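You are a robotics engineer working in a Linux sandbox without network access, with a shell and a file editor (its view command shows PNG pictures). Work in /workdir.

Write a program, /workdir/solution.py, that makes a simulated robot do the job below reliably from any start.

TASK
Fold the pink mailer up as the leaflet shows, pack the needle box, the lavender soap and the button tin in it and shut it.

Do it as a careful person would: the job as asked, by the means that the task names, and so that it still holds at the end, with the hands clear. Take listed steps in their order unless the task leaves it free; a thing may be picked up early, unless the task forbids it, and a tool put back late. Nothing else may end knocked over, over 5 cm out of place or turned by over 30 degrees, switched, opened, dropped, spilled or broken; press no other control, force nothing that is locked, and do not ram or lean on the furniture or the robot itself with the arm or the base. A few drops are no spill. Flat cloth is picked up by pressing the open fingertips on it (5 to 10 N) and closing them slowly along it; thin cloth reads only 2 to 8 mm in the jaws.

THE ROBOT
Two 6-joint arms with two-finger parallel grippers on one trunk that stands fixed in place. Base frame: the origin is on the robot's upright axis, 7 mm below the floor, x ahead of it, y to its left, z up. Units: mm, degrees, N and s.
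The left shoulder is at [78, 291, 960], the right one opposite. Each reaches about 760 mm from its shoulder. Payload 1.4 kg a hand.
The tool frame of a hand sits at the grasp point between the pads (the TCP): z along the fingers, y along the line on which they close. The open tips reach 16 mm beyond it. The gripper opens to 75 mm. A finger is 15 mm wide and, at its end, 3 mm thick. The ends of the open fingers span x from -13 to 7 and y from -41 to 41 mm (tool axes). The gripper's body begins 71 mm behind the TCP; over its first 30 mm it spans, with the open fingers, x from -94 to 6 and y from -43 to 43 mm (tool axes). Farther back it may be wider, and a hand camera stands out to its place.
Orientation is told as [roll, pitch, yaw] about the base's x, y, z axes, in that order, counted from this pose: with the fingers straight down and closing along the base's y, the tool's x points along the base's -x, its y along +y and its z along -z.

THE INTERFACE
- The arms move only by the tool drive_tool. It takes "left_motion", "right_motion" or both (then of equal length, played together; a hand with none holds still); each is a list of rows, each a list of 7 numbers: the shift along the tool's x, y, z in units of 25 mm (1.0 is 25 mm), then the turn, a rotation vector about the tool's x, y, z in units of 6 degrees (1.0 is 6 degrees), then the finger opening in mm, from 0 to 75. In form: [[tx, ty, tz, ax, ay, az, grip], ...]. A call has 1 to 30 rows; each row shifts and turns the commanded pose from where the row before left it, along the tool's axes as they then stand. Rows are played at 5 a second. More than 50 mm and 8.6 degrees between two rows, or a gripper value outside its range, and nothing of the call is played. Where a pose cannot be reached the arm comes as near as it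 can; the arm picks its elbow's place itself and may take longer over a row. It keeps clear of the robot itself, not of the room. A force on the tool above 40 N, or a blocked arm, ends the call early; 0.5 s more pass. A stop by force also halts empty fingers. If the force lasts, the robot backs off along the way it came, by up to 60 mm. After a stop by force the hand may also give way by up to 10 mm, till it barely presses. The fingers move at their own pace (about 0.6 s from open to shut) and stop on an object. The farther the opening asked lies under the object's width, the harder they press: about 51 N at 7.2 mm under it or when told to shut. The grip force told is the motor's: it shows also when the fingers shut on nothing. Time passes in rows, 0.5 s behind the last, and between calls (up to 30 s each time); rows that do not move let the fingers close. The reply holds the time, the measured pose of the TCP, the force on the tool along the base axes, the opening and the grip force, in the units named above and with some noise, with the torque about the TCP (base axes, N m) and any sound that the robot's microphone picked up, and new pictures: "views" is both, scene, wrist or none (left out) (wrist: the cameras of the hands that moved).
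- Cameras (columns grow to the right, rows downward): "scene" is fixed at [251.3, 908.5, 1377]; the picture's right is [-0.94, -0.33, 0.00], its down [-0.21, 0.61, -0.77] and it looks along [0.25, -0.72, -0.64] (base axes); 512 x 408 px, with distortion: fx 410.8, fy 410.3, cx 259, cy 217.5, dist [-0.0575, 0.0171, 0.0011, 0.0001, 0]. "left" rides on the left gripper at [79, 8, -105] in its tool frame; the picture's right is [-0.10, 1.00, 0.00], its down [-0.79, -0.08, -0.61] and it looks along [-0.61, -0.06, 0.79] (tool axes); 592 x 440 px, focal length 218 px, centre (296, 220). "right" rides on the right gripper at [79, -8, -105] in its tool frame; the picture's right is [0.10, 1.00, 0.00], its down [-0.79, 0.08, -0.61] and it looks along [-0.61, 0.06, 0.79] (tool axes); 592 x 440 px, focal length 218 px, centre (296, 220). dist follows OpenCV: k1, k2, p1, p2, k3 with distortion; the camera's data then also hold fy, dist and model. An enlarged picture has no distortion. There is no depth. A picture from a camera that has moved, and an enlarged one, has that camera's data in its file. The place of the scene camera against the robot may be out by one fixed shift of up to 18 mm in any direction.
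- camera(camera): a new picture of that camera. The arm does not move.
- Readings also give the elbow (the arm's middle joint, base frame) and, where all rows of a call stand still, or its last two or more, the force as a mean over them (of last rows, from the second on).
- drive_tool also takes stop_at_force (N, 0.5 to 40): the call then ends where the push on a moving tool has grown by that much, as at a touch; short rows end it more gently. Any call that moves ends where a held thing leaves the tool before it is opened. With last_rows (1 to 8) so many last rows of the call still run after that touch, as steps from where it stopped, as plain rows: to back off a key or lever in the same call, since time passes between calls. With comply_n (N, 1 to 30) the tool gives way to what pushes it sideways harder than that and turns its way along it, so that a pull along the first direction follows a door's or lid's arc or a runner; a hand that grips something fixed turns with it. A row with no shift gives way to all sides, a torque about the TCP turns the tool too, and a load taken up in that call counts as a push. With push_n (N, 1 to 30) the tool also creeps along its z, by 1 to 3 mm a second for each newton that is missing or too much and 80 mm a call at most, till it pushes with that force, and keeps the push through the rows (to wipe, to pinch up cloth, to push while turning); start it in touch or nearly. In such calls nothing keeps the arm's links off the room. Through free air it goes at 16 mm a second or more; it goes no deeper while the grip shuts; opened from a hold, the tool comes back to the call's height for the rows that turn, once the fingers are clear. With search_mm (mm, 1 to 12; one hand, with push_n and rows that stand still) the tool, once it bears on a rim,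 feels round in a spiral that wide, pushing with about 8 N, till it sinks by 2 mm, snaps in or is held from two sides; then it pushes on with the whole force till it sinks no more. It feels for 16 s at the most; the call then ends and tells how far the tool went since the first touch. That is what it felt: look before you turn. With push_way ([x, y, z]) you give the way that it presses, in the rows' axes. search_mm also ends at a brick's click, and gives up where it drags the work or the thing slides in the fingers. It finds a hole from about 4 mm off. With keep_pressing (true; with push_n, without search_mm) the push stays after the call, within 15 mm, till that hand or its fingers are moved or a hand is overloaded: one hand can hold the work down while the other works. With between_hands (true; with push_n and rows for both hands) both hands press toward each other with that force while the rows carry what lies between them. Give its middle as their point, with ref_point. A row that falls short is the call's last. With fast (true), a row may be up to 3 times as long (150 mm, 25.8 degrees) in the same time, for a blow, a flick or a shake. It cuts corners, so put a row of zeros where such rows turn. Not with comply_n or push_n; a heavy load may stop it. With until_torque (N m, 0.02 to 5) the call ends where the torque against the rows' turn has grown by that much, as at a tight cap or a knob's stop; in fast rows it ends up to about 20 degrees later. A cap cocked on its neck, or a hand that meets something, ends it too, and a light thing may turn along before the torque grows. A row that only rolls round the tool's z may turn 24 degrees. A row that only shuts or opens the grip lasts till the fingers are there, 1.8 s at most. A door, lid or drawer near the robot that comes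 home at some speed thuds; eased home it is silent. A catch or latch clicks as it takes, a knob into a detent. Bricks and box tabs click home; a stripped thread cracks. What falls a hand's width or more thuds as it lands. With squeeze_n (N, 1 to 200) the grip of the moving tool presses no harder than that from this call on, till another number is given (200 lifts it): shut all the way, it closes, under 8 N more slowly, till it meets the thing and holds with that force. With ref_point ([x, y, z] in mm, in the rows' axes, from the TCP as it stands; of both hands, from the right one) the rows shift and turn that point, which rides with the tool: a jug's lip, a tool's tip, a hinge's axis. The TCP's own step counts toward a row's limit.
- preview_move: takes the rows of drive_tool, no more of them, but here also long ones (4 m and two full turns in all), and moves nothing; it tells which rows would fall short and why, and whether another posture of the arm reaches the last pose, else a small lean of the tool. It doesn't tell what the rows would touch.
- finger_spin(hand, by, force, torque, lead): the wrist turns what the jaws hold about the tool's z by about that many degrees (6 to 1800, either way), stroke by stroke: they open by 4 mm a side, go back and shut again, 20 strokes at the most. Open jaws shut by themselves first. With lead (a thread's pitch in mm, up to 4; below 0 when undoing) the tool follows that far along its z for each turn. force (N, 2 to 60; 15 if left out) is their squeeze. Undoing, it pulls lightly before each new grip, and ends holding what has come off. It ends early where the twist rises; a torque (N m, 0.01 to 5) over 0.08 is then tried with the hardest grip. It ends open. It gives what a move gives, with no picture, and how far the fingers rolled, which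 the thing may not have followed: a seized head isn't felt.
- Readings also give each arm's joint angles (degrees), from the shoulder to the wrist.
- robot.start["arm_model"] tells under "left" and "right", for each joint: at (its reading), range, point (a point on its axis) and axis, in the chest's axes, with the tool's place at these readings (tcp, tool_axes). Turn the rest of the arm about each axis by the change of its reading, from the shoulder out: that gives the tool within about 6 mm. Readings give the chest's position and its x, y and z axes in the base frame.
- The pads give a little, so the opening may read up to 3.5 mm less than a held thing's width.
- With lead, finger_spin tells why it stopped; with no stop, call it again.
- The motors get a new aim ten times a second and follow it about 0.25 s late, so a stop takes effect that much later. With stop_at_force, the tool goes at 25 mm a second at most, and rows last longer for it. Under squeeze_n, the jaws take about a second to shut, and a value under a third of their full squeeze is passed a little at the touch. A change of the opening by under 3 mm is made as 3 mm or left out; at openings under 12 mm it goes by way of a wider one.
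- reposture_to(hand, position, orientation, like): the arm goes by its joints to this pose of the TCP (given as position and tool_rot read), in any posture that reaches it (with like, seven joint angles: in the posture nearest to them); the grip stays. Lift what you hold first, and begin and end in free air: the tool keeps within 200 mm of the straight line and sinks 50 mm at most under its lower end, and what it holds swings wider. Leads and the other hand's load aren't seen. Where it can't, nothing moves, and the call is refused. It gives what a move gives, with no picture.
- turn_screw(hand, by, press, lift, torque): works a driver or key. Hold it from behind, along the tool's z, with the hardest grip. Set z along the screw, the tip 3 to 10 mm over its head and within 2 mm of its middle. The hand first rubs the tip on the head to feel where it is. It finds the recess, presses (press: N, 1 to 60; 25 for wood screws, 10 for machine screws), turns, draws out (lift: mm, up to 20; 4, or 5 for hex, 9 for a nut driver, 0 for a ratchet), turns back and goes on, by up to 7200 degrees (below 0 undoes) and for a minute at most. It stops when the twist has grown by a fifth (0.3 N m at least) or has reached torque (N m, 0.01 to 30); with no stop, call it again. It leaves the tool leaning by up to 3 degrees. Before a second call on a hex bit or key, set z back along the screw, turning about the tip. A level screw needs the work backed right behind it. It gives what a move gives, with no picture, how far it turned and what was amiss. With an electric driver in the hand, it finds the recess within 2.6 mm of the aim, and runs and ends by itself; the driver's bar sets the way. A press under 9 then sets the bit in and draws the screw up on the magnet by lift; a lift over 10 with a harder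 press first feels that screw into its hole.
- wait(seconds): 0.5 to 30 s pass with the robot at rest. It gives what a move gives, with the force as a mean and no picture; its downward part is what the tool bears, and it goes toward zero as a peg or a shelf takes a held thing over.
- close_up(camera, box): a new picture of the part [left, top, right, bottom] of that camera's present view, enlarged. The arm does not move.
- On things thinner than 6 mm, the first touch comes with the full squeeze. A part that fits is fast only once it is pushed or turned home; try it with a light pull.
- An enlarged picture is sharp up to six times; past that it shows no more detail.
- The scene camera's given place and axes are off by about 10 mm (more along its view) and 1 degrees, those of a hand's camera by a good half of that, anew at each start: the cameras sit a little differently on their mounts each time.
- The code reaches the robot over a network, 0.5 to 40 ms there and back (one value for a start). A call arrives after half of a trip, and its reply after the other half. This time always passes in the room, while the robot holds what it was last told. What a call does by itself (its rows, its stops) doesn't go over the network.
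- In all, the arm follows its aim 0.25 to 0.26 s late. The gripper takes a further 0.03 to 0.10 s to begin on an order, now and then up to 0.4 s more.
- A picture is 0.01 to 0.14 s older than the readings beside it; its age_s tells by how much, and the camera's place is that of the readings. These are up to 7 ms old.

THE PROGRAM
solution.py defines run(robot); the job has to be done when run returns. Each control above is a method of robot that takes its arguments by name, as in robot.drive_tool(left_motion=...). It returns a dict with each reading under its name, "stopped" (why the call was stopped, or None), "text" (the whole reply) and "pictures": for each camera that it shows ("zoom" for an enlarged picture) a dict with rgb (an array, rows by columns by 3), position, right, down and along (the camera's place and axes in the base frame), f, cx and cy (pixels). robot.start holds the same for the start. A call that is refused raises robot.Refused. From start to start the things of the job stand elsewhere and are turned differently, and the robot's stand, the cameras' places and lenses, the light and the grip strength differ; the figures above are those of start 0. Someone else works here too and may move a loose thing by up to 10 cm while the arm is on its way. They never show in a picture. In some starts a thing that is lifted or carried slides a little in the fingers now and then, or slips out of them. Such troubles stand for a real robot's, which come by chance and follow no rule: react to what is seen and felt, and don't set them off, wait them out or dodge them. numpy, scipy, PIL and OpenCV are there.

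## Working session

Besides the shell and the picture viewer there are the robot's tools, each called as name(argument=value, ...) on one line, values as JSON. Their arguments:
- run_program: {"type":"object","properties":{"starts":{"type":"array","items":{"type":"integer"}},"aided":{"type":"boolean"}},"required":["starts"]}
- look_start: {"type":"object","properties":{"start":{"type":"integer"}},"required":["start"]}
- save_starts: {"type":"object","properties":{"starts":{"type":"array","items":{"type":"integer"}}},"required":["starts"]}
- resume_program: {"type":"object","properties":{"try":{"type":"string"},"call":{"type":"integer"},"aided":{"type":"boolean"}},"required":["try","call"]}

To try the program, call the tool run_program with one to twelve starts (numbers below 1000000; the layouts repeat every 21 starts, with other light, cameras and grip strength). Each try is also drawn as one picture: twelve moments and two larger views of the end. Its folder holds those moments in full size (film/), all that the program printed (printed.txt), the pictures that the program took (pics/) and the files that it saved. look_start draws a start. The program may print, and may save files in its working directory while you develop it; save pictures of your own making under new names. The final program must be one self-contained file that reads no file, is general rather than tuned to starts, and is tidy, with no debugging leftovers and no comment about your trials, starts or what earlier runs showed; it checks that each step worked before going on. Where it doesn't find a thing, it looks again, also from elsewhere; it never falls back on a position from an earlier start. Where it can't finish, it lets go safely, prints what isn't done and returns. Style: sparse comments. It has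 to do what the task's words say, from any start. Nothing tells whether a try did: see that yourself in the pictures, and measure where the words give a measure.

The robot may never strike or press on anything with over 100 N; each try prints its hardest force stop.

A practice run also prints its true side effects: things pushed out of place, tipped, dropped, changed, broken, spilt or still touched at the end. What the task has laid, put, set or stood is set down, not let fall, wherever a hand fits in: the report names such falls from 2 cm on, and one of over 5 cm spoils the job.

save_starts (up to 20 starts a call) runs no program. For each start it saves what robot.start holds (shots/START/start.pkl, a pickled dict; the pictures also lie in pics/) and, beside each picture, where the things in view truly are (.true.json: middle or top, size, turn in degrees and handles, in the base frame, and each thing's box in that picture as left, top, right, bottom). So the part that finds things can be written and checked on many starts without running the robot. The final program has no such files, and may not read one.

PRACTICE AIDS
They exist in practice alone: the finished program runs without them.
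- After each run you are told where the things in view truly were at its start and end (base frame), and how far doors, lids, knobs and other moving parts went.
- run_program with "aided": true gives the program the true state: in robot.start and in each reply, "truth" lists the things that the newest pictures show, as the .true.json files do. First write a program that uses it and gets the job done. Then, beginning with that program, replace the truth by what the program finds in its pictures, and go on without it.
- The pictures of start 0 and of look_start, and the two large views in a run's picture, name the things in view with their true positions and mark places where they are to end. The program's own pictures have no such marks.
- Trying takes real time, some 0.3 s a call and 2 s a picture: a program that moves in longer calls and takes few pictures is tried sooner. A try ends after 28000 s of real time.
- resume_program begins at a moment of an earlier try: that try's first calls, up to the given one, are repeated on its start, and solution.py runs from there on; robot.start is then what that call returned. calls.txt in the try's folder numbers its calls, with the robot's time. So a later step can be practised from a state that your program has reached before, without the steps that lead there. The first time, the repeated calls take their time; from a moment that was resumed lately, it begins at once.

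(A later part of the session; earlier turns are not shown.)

View /workdir/runs/129_start110/film.png

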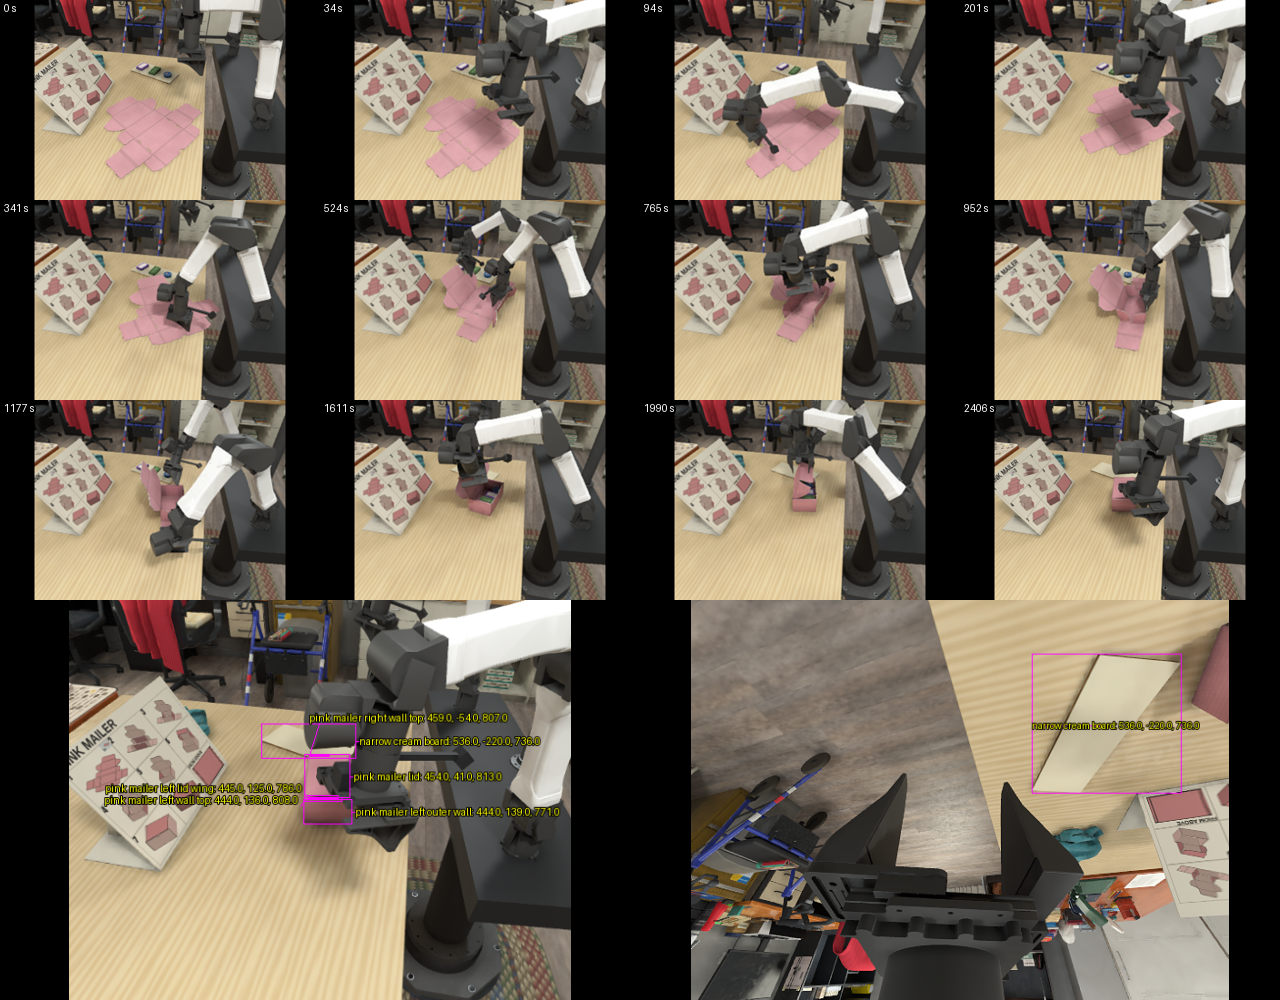

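```bash
cd /workdir && python3 exp/zv.py 129_start110 zoom 655 925
```

```text
(no output)
```

View /workdir/v/a.png

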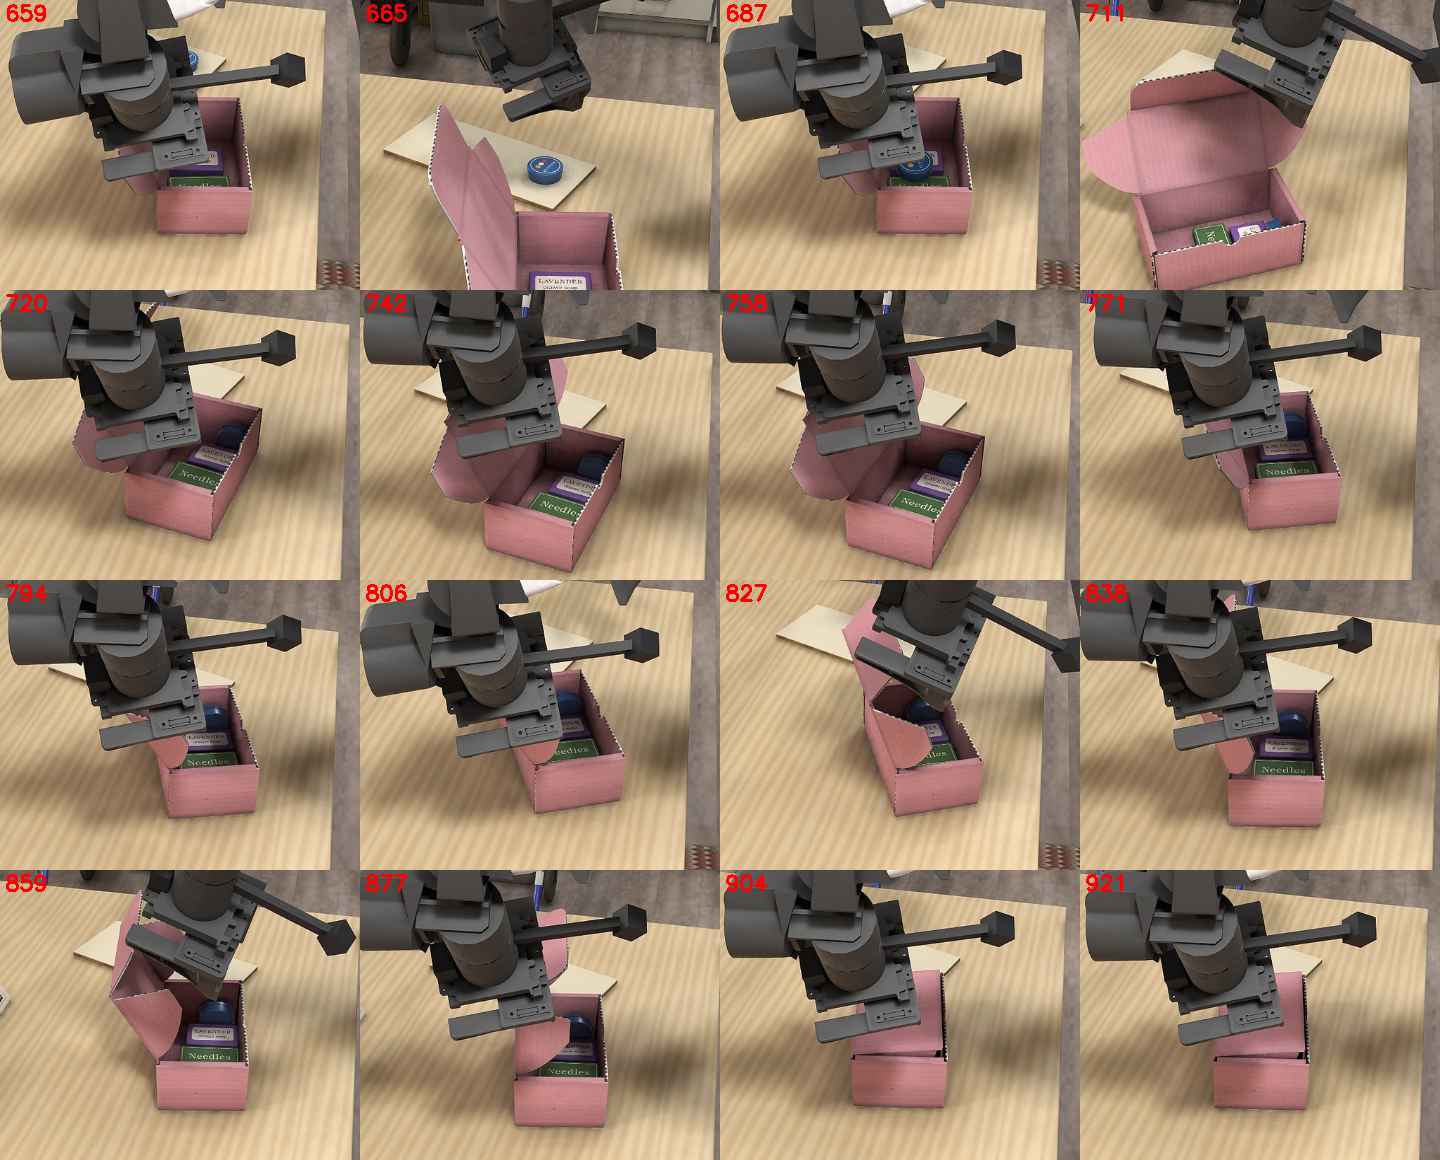

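```bash
cd /workdir && ls && wc -l src/* && diff solution.py bak/129/solution.py && echo same
```

```text
__pycache__
bak
build.sh
exp
lg.sh
maps
mk.sh
mont.py
pics
runs
shots
solution.py
src
start0
topv.py
v
wk.sh
   141 src/10_base.py
   172 src/20_arm.py
   232 src/30_model.py
   335 src/40_vision.py
   122 src/42_table.py
   238 src/45_plan.py
    82 src/50_survey.py
   242 src/55_strokes.py
   343 src/60_work.py
   471 src/70_job.py
  2378 total
same
```

```bash
cd /workdir && cat src/70_job*
```

```text
# ---------------------------------------------------------------- the job

FLOOR_SPOTS = [(0, 0), (45, 0), (-45, 0), (0, -35), (70, -35), (-70, -35)]
SQUARE = vec(400, 20, -85)  # a pose in which most steps are in easy reach


def crosswise(mailer):
    """A pose in which the lid is in easy reach, too."""
    return vec(390, 80, -30) if cos(mailer.yaw) > -0.2 else vec(390, 80, -150)


def angles(start, end, step=18):
    return np.linspace(start, end, int(abs(end - start) / step) + 2)


def lid_edges():
    return [(('wing', s), (s * 100, 229.4), (s * 0.34, 0.94)) for s in (-1, 1)]


def far_pins(mailer, side):
    return pins(mailer, [(-side * u, -5) for u in (50, 65, 25)], 18)


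def side_folds(side, values):
    return dict(zip(side_panels(side), values))


class Job(Hands):
    def pry(self, arm, path):
        """Feel for the table beside a flat panel, then lift the panel by its edge."""
        self.rig.move(arm, path[1], dict(push=-9 * Z, rows=4))
        path = [dict(point, at=point['at'] + (arm.tip - arm.aim[0] + 1) * Z) for point in path]
        inward = unit(path[2]['push'] * [1, 1, 0])
        self.rig.move(arm, dict(path[1], push=-2.5 * Z, rows=2), dict(at=path[1]['at'] + 8 * inward, step=3),
                      dict(push=path[2]['push'] + inward - 3.5 * Z, rows=3))
        self.rig.move(arm, *path[2:-1], dict(rows=5))
        self.note(arm, '.top')  # DEBUG
        self.rig.move(arm, path[-1])

    def shove(self, arm, path, release):
        """Fold a crease as far as a stroke goes, dwell there and ease back by some of its points."""
        self.guide(arm, path[1:] + [dict(path[-1], rows=14)])
        self.rig.move(arm, *[dict(point, push=0 * Z, step=20) for point in path[::-1][:release + 1]])

    def bring_near(self):
        """Push the flat blank to where both hands reach it."""
        for _ in range(3):
            if self.attempt(self.arrange, lid_prying, crosswise(self.mailer), EASY - 6):
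                break
        for arm in self.rig.arms:
            self.park(arm)

    def start_lid(self):
        self.pry(*self.prepare(lid_prying, crosswise(self.mailer)))
        self.look({'lid': 16})

    def start_front(self):
        def recipe(mailer):
            bowed = mailer.folded({'back': 10, 'lid': mailer['lid'] + 16})
            shapes = [mailer] + [bowed.tipped(angle).folded({'front': angle}) for angle in angles(0, 57)]
            return ([shoving(shapes, edge, 1, step=20, reach=34) for edge in lid_edges()],
                    pins(mailer, [(u, -108) for u in (30, -30, 70, -70)]))

        self.shove(*self.prepare(recipe, crosswise(self.mailer), 16), 9)
        self.look({'front': 18})

    def fold_front(self):
        def recipe(mailer):
            shapes = [mailer.folded({'front': angle}) for angle in angles(mailer['front'], 161)]
            return ([shoving(shapes[:-3], ('front', (u, -129.3), (0, -1)), 4) + poking(shapes[-4:], 'front', (u, -114), 4)[2:]
                     for u in (-28, 28)], pins(mailer, [(u, 26) for u in (0, 30, -30)], 27))

        self.shove(*self.prepare(recipe, crosswise(self.mailer), 24), 4)
        self.look({'front': 84})

    def stand_lid(self):
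        """Take the lid by its tuck flap and bend it up, so that it stays high enough to be taken by a wing."""
        def recipe(mailer):
            back, lid = mailer['back'], mailer['lid']
            folds = [*np.linspace((lid, max(48 - back - lid, 0)), (117 - back, -15), 6), (117 - back, -15), (64 - back, 0)]
            shapes = [mailer.folded({'lid': lid, 'tuck': tuck}) for lid, tuck in folds]
            return ([leading(shapes, ('tuck', (s * 55, 284), (s * 0.3, 1)), steady=100, ease=45, first=mailer) for s in (-1, 1)],
                    pins(mailer, FLOOR_SPOTS, 24))

        arm, path = self.prepare(recipe, crosswise(self.mailer), 20)
        self.guide(arm, path[1:], squeeze_n=30)
        self.look({'lid': 50 - self.mailer['back'] / 2, 'tuck': 0})

    def fold_back(self):
        """Take the lid by a wing and press the back wall right down with it, which also bends the lid aside."""
        def recipe(mailer):
            backs = [*np.linspace(mailer['back'], 151, 7), 151, 125, 95]
            slants = np.interp(range(10), [0, 1, 6, 9], [mailer['back'] + mailer['lid'], 76, 66, 58])
            shapes = [mailer.folded(dict(back=back, lid=slant - back, front=62)) for back, slant in zip(backs, slants)]
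            strokes = [leading(shapes, (('wing', s), (s * 108, 203), (s * 0.6, 0.8))) for s in (-1, 1)]
            for points in strokes:
                for point, shape, force in zip(points[2:], shapes, (0, 3, 4, 5, 6, 7, 8, 8, 0, 0)):
                    point['push'] = force * shape.on('back', 0, 0)[1][:, 2]
                points[9]['rows'] = 14
            return strokes, pins(shapes[0], [(u, -28) for u in (0, 45, -45)], 27)

        arm, path = self.prepare(recipe, vec(400, 60, -112))
        self.guide(arm, path[1:10], squeeze_n=40)
        self.rig.move(arm, *path[10:])
        self.look({'back': 72, 'lid': -35})

    def fold_ear(self, wall, side):
        """Fold an ear in, or part of the way where one hand does not reach all of it."""
        def stroke(mailer, end, toll):
            first, *onward = angles(max(mailer[ear] + 5, 26), end, 25)
            folds = [(first, mailer[wall]), *[(angle, 86) for angle in (*onward, end)], (0.82 * end, 88), (0.63 * end, 93)]
            shapes = [mailer.folded(dict(zip((ear, wall), fold))) for fold in folds]
            points = leading(shapes, (ear, (side * 130, v * 100), (side * 0.6, v)), 32, 36, steady=6, ease=50, first=mailer)
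            points[-5].update(rows=12, toll=toll)
            return points

        def recipe(mailer):
            spots = (40, 0), (65, 0), (15, 0), (70, 30), (70, -30), (130, 0), (-150, 0), (-215, -10)
            stages = [(end, toll) for end, toll in ((146, 0), (98, 14), (76, 24)) if end > 2 * mailer[ear] + 20]
            return [stroke(mailer, *stage) for stage in stages], pins(mailer, spots * vec(-side, 1), 20)

        ear, v = (wall + ' ear', side), 1 if wall == 'back' else -1
        arm, path = self.prepare(recipe, SQUARE, 30)
        self.guide(arm, path[1:], squeeze_n=8)
        self.look({ear: 0.86 * path[-1]['shape'][ear], wall: 79 - 5 * v})

    def start_side(self, side):
        def recipe(mailer):
            shapes = [mailer.folded(side_folds(side, (0, angle, 0))) for angle in (0, 2, 18, 36, 54, 72)]
            return ([prying(shapes, (('inner', side), (side * 251, 0), (side, 0)), 9)],
                    pins(mailer, [(side * u, -15) for u in (0, 50, -50)], 26))

        self.pry(*self.prepare(recipe, SQUARE, 22))
        self.look({('inner', side): 27})

    def raise_side(self, side):
        """Take a side by its inner wall and bend first that crease and then the outer wall's."""
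        def recipe(mailer):
            outer, top, inner = (mailer[crease] for crease in side_panels(side)[:3])
            folds = [*np.linspace((outer, top, max(inner, 56 - outer - top)), (1, 10, 98), 4),
                     *np.linspace((29, 8, 73), (84, 3, 24), 3), (52, 5, 58)]
            points = leading([mailer.folded(side_folds(side, values)) for values in folds],
                             (('inner', side), (side * 226, -18), (side, -0.4)), steady=100, ease=45, first=mailer)
            loads = (0, 3, 1), (0, 6, 10), (0, 1, 1), (2, 0, 1), (6, 0, 12), (0, 0, 3)
            for point, (inward, down, rows) in zip(points[4:], loads):
                point.update(push=mailer.way(-side * inward, 0, -down), rows=rows)
            outside = ridge_pins(mailer, [-side]) if mailer.rolled(-side) else pins(mailer, [(-side * 130, 0)], 24)
            return [points], pins(mailer, [(-side * u, -5) for u in (65, 40)], 24) + outside

        arm, path = self.prepare(recipe, SQUARE, 24)
        self.guide(arm, path[1:], squeeze_n=40)
        self.look(side_folds(side, (46, 4, 54)))

    def open_side(self, side):
        """Unroll a side that has not caught, so that it clears the ears again."""
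        arm, path = self.prepare(lambda mailer: ([unrolling(mailer, side)], far_pins(mailer, side)), SQUARE)
        self.guide(arm, path[1:])
        self.look(side_folds(side, (34, 22, 50)))

    def roll_side(self, side):
        def recipe(mailer):
            points = [straddling(mailer.folded(side_folds(side, values)), side, *more) for values, *more in (
                ((62, 10, 66), 18, 12, 43, 28, 1), ((76, 10, 72), 21, 2, 44, 32, 2), ((88, 10, 80), 21, 0, 45, 36, 3),
                ((89, 12, 96), 21, 0, 45, 38, 1), ((90, 12, 116), 24, 0, 46, 38, 4), ((90, 13, 121), 36, 0, 56, 38, 4),
                ((90, 15, 123), 50, 0, 68, 38, 3))]
            first = dict(points[0], at=points[0]['at'] + mailer.way(75 * side, 0, -8), shape=mailer, push=0 * Z, touch=[])
            holds = far_pins(mailer, side) if second else [dict(clasp(mailer, 'front', -side), then=clasp(mailer, 'back', -side))]
            return [[first, *points, palming(mailer.folded(side_folds(side, (90, 60, 120))), side, 26)]], holds

        second = self.mailer.rolled(-side)
        arm, path = self.prepare(recipe, vec(410, 40, -88), 26)
        sprung, self.mailer = self.mailer.folded(side_folds(side, (52, 36, 74))), path[4]['shape']
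        try:
            self.go_down(arm, *path[1:5])
            if not second:
                self.ease('front')
                self.change_clasp('back', -side)
            for point in path[5:-1]:
                self.go_down(arm, point)
            self.press_home(arm, path[-1], None if second else -side)
        finally:
            self.mailer = sprung
            self.rig.move(arm, dict(push=arm.push / 2, rows=2), dict(grip=min(arm.width + 16, 75), rows=4),
                          dict(push=0 * Z, rows=3), dict(at=vec(*arm.aim[0][:2], self.table.height + 100), spot=0 * Z, step=15))
        self.look(path[-1]['shape'].latched())

    def go_down(self, arm, *path, squeeze=7):
        self.rig.move(arm, *path, squeeze_n=squeeze)
        self.note(arm, '.down')  # DEBUG
        aside, _, above = (arm.tip - arm.aim[0]) @ self.mailer.axes
        if abs(aside) > 22 or above > 16:
            raise Trouble('an inner wall does not go down')

    def change_clasp(self, wall, side):
        self.mailer = self.mailer.folded({'front': 87, 'back': 83 if wall == 'front' else self.mailer['back']})
        self.change_hold(clasp(self.mailer, wall, side))

    def ease(self, wall):
        """Turn the clasped wall back from its stop: there it would stand under the side's top."""
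        v, (tip, _), (_, axes) = 1 if wall == 'back' else -1, self.holder.aim, self.holder.pose
        crease, back = self.mailer.at(0, v * HALF_DEPTH, 0), turn(self.mailer.way(-v * 5, 0))
        self.rig.move(self.holder, dict(push=-4 * Z, rows=2), dict(at=crease + back @ (tip - crease), axes=back @ axes, rows=3))
        self.note(self.holder, '.ease')  # DEBUG

    def bear_down(self, arm, palm, force):
        """Press with the palm till the motors feel about some force."""
        for _ in range(6):
            more = np.clip(force - np.linalg.norm(arm.felt), -12, 12)
            if abs(more) > 1.5:
                self.rig.move(arm, dict(palm, push=arm.push - 0.7 * more * Z, spot=PALM_EDGE, grip=arm.grip, rows=2))

    def press_tabs(self, arm, palm, width):
        """Close the fingers just so far that a side's tabs stand over their slots, for a clamped side cannot sink; press it."""
        self.rig.move(arm, dict(at=palm['at'] + 14 * Z, push=0 * Z, rows=4))
        asked = width + 0.2
        for _ in range(6):
            self.rig.move(arm, dict(grip=palm['grip'], rows=3), dict(grip=asked, rows=4))
            self.note(arm, f'.a{asked:.1f}')  # DEBUG
            if abs(arm.width - width) < 0.31:
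                break
            asked += np.clip(0.5 * (width - arm.width), -1, 1)
        self.bear_down(arm, palm, 32)
        self.note(arm, '.hard')  # DEBUG
        self.rig.move(arm, dict(grip=palm['grip'], rows=6))
        self.note(arm, '.open')  # DEBUG

    def press_home(self, arm, palm, open_side):
        """Press a side till it clicks; an open side's ears set the walls upright meanwhile."""
        home = self.rig.clicks + 2
        if open_side:
            self.ease('back')
        self.go_down(arm, dict(palm, push=-11 * Z, grip=arm.grip), dict(grip=palm['grip'], rows=7), squeeze=30)
        self.bear_down(arm, palm, 22)
        for wall, width in zip((None, None, None, 'front', None, 'back', None), (9.7, 9.4, 10, 9.7, 9.2, 9.7, 9.2)):
            if open_side and wall:
                self.bear_down(arm, palm, 16)
                self.change_clasp(wall, open_side)
                self.ease(wall)
            with contextlib.suppress(Trouble):
                self.press_tabs(arm, palm, width)
            if self.rig.clicks >= home:
                return

    def find(self, thing):
        """Look for a thing where it was last, then in the mailer and farther afield."""
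        around = [thing.middle + 140 * heading(angle) for angle in (125, -125, 0)]
        for place, slant in (thing.middle, 0.5), (self.mailer.centre, 0.3), *zip(around, (0.5, 0.9, 0.5)):
            if locate(thing, self.watch(place, slant)[:2], 150 + 1.5 * np.linalg.norm(place - thing.middle)):
                return
        raise Trouble(f'the {thing.name} is not to be seen')

    def take_aim(self, arm, thing, over, grasp, *onward):
        """Look at a thing from close above; returns the path set right for it, if that path still does."""
        thing.middle, yaw = grasp['at'] + 5 * Z, thing.yaw
        self.snap(arm, 'over')  # DEBUG
        if not locate(thing, [self.rig.view(arm)], 30):
            raise Trouble(f'the {thing.name} is not where it was')
        print('  off', (thing.middle - grasp['at'] - 5 * Z).round(), round(thing.yaw - yaw), end=' ')  # DEBUG
        points = [dict(over, options=over['axes'][None], wish=lambda _: 0), dict(grasp, at=thing.middle + 18 * Z),
                  dict(grasp, at=thing.middle - 5 * Z, steady=200), *onward]
        return self.planner.stroke(arm, points)[1] if thing.round or abs(sin(thing.yaw - yaw)) < 0.15 else None

    def put_in(self, arm, thing, over, near, grasp, above, down):
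        self.rig.move(arm, near, grasp)
        self.rig.settle(arm)
        self.rig.move(arm, dict(grip=0, rows=7), dict(over, grip=0), squeeze_n=20)
        self.snap(arm, 'held', thing)  # DEBUG
        self.carry(arm, thing, above)
        self.set_down(arm, thing, above, down, above['axes'] @ grasp['axes'].T)

    def carry(self, arm, thing, point):
        """Take a thing to a point; if there is no way, it is set down where it has got to."""
        for _ in range(4):
            thing.middle = vec(*arm.tip[:2], self.table.height + 12)
            if abs(arm.width + 1.5 - thing.size[1]) > 5:
                raise Trouble(f'the {thing.name} is not in the fingers')
            if np.linalg.norm(arm.aim[0] - point['at']) < 1:
                return
            arm.load = thing.size[0] / 2 + 8
            with contextlib.suppress(Trouble):
                self.approach(arm, dict(point, grip=0))
            arm.load = 0
        self.rig.move(arm, dict(at=thing.middle - 8 * Z, step=5), stop_at_force=10)
        raise Trouble(f'there is no way for the {thing.name}')

    def set_down(self, arm, thing, above, down, turned):
        """Set a thing into its slot, as the hand's own camera sees both."""
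        self.snap(arm, 'above', thing)  # DEBUG
        view, across = self.rig.view(arm), above['axes'][:, 1]
        thing.middle = due = arm.tip + 5 * turned[:, 2]
        locate(thing, [view], 30, turned)
        slip = np.cross(across, np.cross(thing.middle - due, across))
        drift = fitted([view], self.mailer, [1.5] * len(CREASES)).at(*thing.slot) - self.mailer.at(*thing.slot)
        print('slip', (slip @ self.mailer.axes).round(), 'drift', (drift @ self.mailer.axes).round(), end=' ')  # DEBUG
        down = dict(down, at=down['at'] + (np.clip(drift, -7, 7) - slip) * [1, 1, 0])
        self.rig.move(arm, dict(down, at=0.75 * down['at'] + 0.25 * above['at'], grip=0))
        self.rig.settle(arm)
        self.rig.move(arm, dict(down, grip=0, step=6), dict(rows=2), dict(down, rows=4))
        self.rig.move(arm, dict(at=above['at'], step=14))
        self.snap(arm, 'after', thing)  # DEBUG
        thing.middle = self.mailer.at(*thing.slot)
        if not outlines_of(thing, self.rig.view(arm), 30):
            raise Trouble(f'the {thing.name} is not seen in the mailer')

    def pack(self, thing):
        def recipe(mailer):
            return [carrying(mailer, thing, yaw, mailer.yaw + flip + 90 * (not thing.round))
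                    for yaw in (range(0, 180, 30) if thing.round else [thing.yaw]) for flip in (0, 180)], ()

        self.find(thing)
        for _ in range(2):
            if not self.mailer.contains(thing.middle):
                arm, path = self.prepare(recipe, [(400, -20, -90), (380, 250, -70)], 17)
                if path := self.take_aim(arm, thing, *path):
                    self.put_in(arm, thing, *path)
        thing.packed = self.mailer.contains(thing.middle)
        self.look()

    def fold_tuck(self):
        def recipe(mailer):
            shapes = [mailer.folded({'tuck': angle}) for angle in (*angles(mailer['tuck'], 115, 25), 115, 85)]
            return ([leading(shapes, ('tuck', (s * 64, 286), (s, 0.5)), ease=40) for s in (-1, 1)],
                    ridge_pins(mailer) + wall_grips(mailer, (-1, 1)))

        arm, path = self.prepare(recipe, vec(430, 40, -105))
        self.guide(arm, path[1:], squeeze_n=50)
        self.look({'tuck': 58})

    def start_wing(self, side):
        def recipe(mailer):
            shapes = [mailer.folded({wing: angle}) for angle in (*angles(mailer[wing], 98, 25), 98, 70)]
            return [leading(shapes, (wing, (side * 134, 197), (side, 0.4)), 36, steady=100, ease=45)], wall_grips(mailer, [-side])

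        wing = 'wing', side
        arm, path = self.prepare(recipe, vec(420, 20 + side * 40, -89 - side * 17))
        self.guide(arm, path[1:], squeeze_n=30)
        self.look({wing: 50})

    def fold_wing(self, side):
        arm, path = self.prepare(lambda mailer: ([forking(mailer, side)], wall_grips(mailer, [-side])),
                                 vec(420, 20 + side * 40, -89 - side * 17))
        self.guide(arm, path[1:], squeeze_n=30)
        self.look({('wing', side): 91})

    def raise_lid(self):
        def recipe(mailer):
            shapes = [mailer.folded({'lid': angle}) for angle in angles(mailer['lid'], 22, 14)]
            return [shoving(shapes, ('lid', (s * 87, 222), (s, 0)), 2.5, reach=34) for s in (-1, 1)], ridge_pins(mailer)

        self.arrange(lambda mailer: lid_tucking(mailer.folded({'lid': 6})), SQUARE, 40)
        self.shove(*self.prepare(recipe, SQUARE, 45), 2)
        self.look({'lid': 6})

    def tuck_in(self):
        arm, path = self.prepare(lid_tucking, SQUARE, HARD)
        self.guide(arm, path[1:-2], squeeze_n=30)
        self.let_go()
        self.guide(arm, path[-2:])
        self.rig.move(arm, dict(push=0 * Z, rows=3), dict(at=arm.aim[0] - 70 * arm.aim[1][:, 2]))
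        self.look({'lid': 88, 'tuck': 92})
        if self.mailer['lid'] >= 72:
            self.press_lid()

    def press_lid(self):
        """Press the lid's front home, and feel how high it then lies against the lid's back."""
        def recipe(mailer):
            shapes = [mailer.folded({'lid': angle, 'tuck': 180 - angle}) for angle in angles(min(mailer['lid'], 85), 90)]
            front, back = poking(shapes, 'lid', (0, 220), 6), poking(shapes[-1:] * 2, 'lid', (0, 145), 6)
            return [[dict(point, wish=upright, steady=900) for point in (*front, front[0], *back, back[0])]], ()

        arm, path = self.prepare(recipe, SQUARE)
        self.guide(arm, path[1:-5] + [dict(push=-min(11 + 4 * self.failures, 21) * Z, rows=8)])
        again = [dict(push=-4 * unit(arm.push), rows=4), dict(push=arm.push, rows=6)] * min(self.failures, 3)
        self.rig.move(arm, *again, dict(push=0 * Z, rows=3), dict(path[-6], rows=3))
        front = arm.tip[2]
        self.rig.move(arm, dict(push=0 * Z), *path[-5:-2], dict(path[-2], rows=3))
        felt = 90 - np.degrees((front - arm.tip[2]) / 75)
        print('felt', round(felt, 1), end=' ')  # DEBUG
        self.rig.move(arm, dict(push=0 * Z), path[-1])
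        self.look({'lid': felt, 'tuck': 180 - felt})
        if self.mailer['lid'] > 81:
            self.mailer['lid'] = felt

    def to_do(self):
        """The steps that the mailer's present state calls for, the most urgent first."""
        mailer = self.mailer
        if not (mailer.rolled(1) or mailer.rolled(-1)):
            if mailer['back'] < 25 and mailer['back'] + mailer['lid'] < 9:
                yield self.start_lid,
            if mailer['front'] < 11:
                yield self.start_front,
            if mailer['front'] < (74 if mailer['back'] < 25 else 62):
                yield self.fold_front,
            if mailer['back'] < 54:
                yield self.stand_lid if mailer['back'] + mailer['lid'] < 38 else self.fold_back,
        for side, wall in itertools.product((1, -1), ('front', 'back')):
            if mailer[wall + ' ear', side] < 60:
                yield self.fold_ear, wall, side
        for side in 1, -1:
            outer, top, inner = (mailer[crease] for crease in side_panels(side)[:3])
            if outer + top + inner < 15:
                yield self.start_side, side
            if not mailer.rolled(side):
                if top + inner > 95:
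                    yield self.open_side, side
                yield self.raise_side if outer < 32 or top + inner < 40 else self.roll_side, side
        for thing in self.table.things:
            if not thing.packed:
                yield self.pack, thing
        if mailer['tuck'] < 42:
            yield self.fold_tuck,
        for side in 1, -1:
            if mailer['wing', side] < 80:
                yield self.start_wing if mailer['wing', side] < 35 else self.fold_wing, side
        if mailer['lid'] < 87:
            yield self.raise_lid if mailer['lid'] < -8 else self.tuck_in if mailer['lid'] < 72 else self.press_lid,

    def undone(self):
        return (['folding the mailer up'] * (not (self.mailer.rolled(1) and self.mailer.rolled(-1)))
                + [f'packing the {thing.name}' for thing in self.table.things if not thing.packed] + ['shutting the mailer'])

    def work(self):
        attempts = collections.Counter()
        while task := next(self.to_do(), None):
            self.failures = attempts[task]
            self.planner.caution *= bool(self.failures)
            attempts[task] += 1
            if self.failures > 6:
                raise Trouble(f'{task[0].__name__} keeps failing')
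            print('>>', task[0].__name__, *[getattr(x, 'name', x) for x in task[1:]], end=' ')  # DEBUG
            self.attempt(*task)


def lid_prying(mailer):
    shapes = [mailer.folded({'lid': angle}) for angle in (0, 1, 16, 32, 48)]
    return [prying(shapes, ('tuck', (u, 307.5), (0, 1)), 8.5) for u in (-40, 40)], pins(mailer, FLOOR_SPOTS, 26)


def lid_tucking(mailer):
    lid, tuck = mailer['lid'], mailer['tuck']
    points = [tucking(mailer, max(lid, least), angle, force=force) for least, angle, force in (
        (11, 76, 2), (14, 92, 3), (18, 108, 3), (24, 120, 3), (36, 123, 3), (46, 125, 3), (55, 125, 3), (63, 122, 3))]
    return [[tucking(mailer, lid, tuck, 22), tucking(mailer, lid, tuck), *points,
             *[lowering(mailer, *values) for values in ((65, 14, 68), (78, 8, 75), (90, 8, 75))]]], ridge_pins(mailer)


def set_up(rig, count, blank=None):
    """Survey the place round the flat blank with some pictures from each hand; returns the job."""
    for _ in range(3):
        try:
            return Job(rig, *survey(rig, blank or discover(rig), things_to_pack(), count))
        except Trouble as trouble:
            blank, last = None, trouble
            print('TROUBLE', trouble)  # DEBUG
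    raise last


def run(robot):
    rig, job = Rig(robot), None
    try:
        job = set_up(rig, 4)
        job.note_survey()  # DEBUG
        job.bring_near()
        job = set_up(rig, 9, job.mailer)
        job.note_survey()  # DEBUG
        job.work()
        print('The mailer is folded, packed and shut.')
    except (Trouble, robot.Refused) as trouble:
        print(f'Stopped: {trouble}. Not done:', ', '.join(job.undone()) if job else 'the whole job')
    if job:
        job.finish()
```

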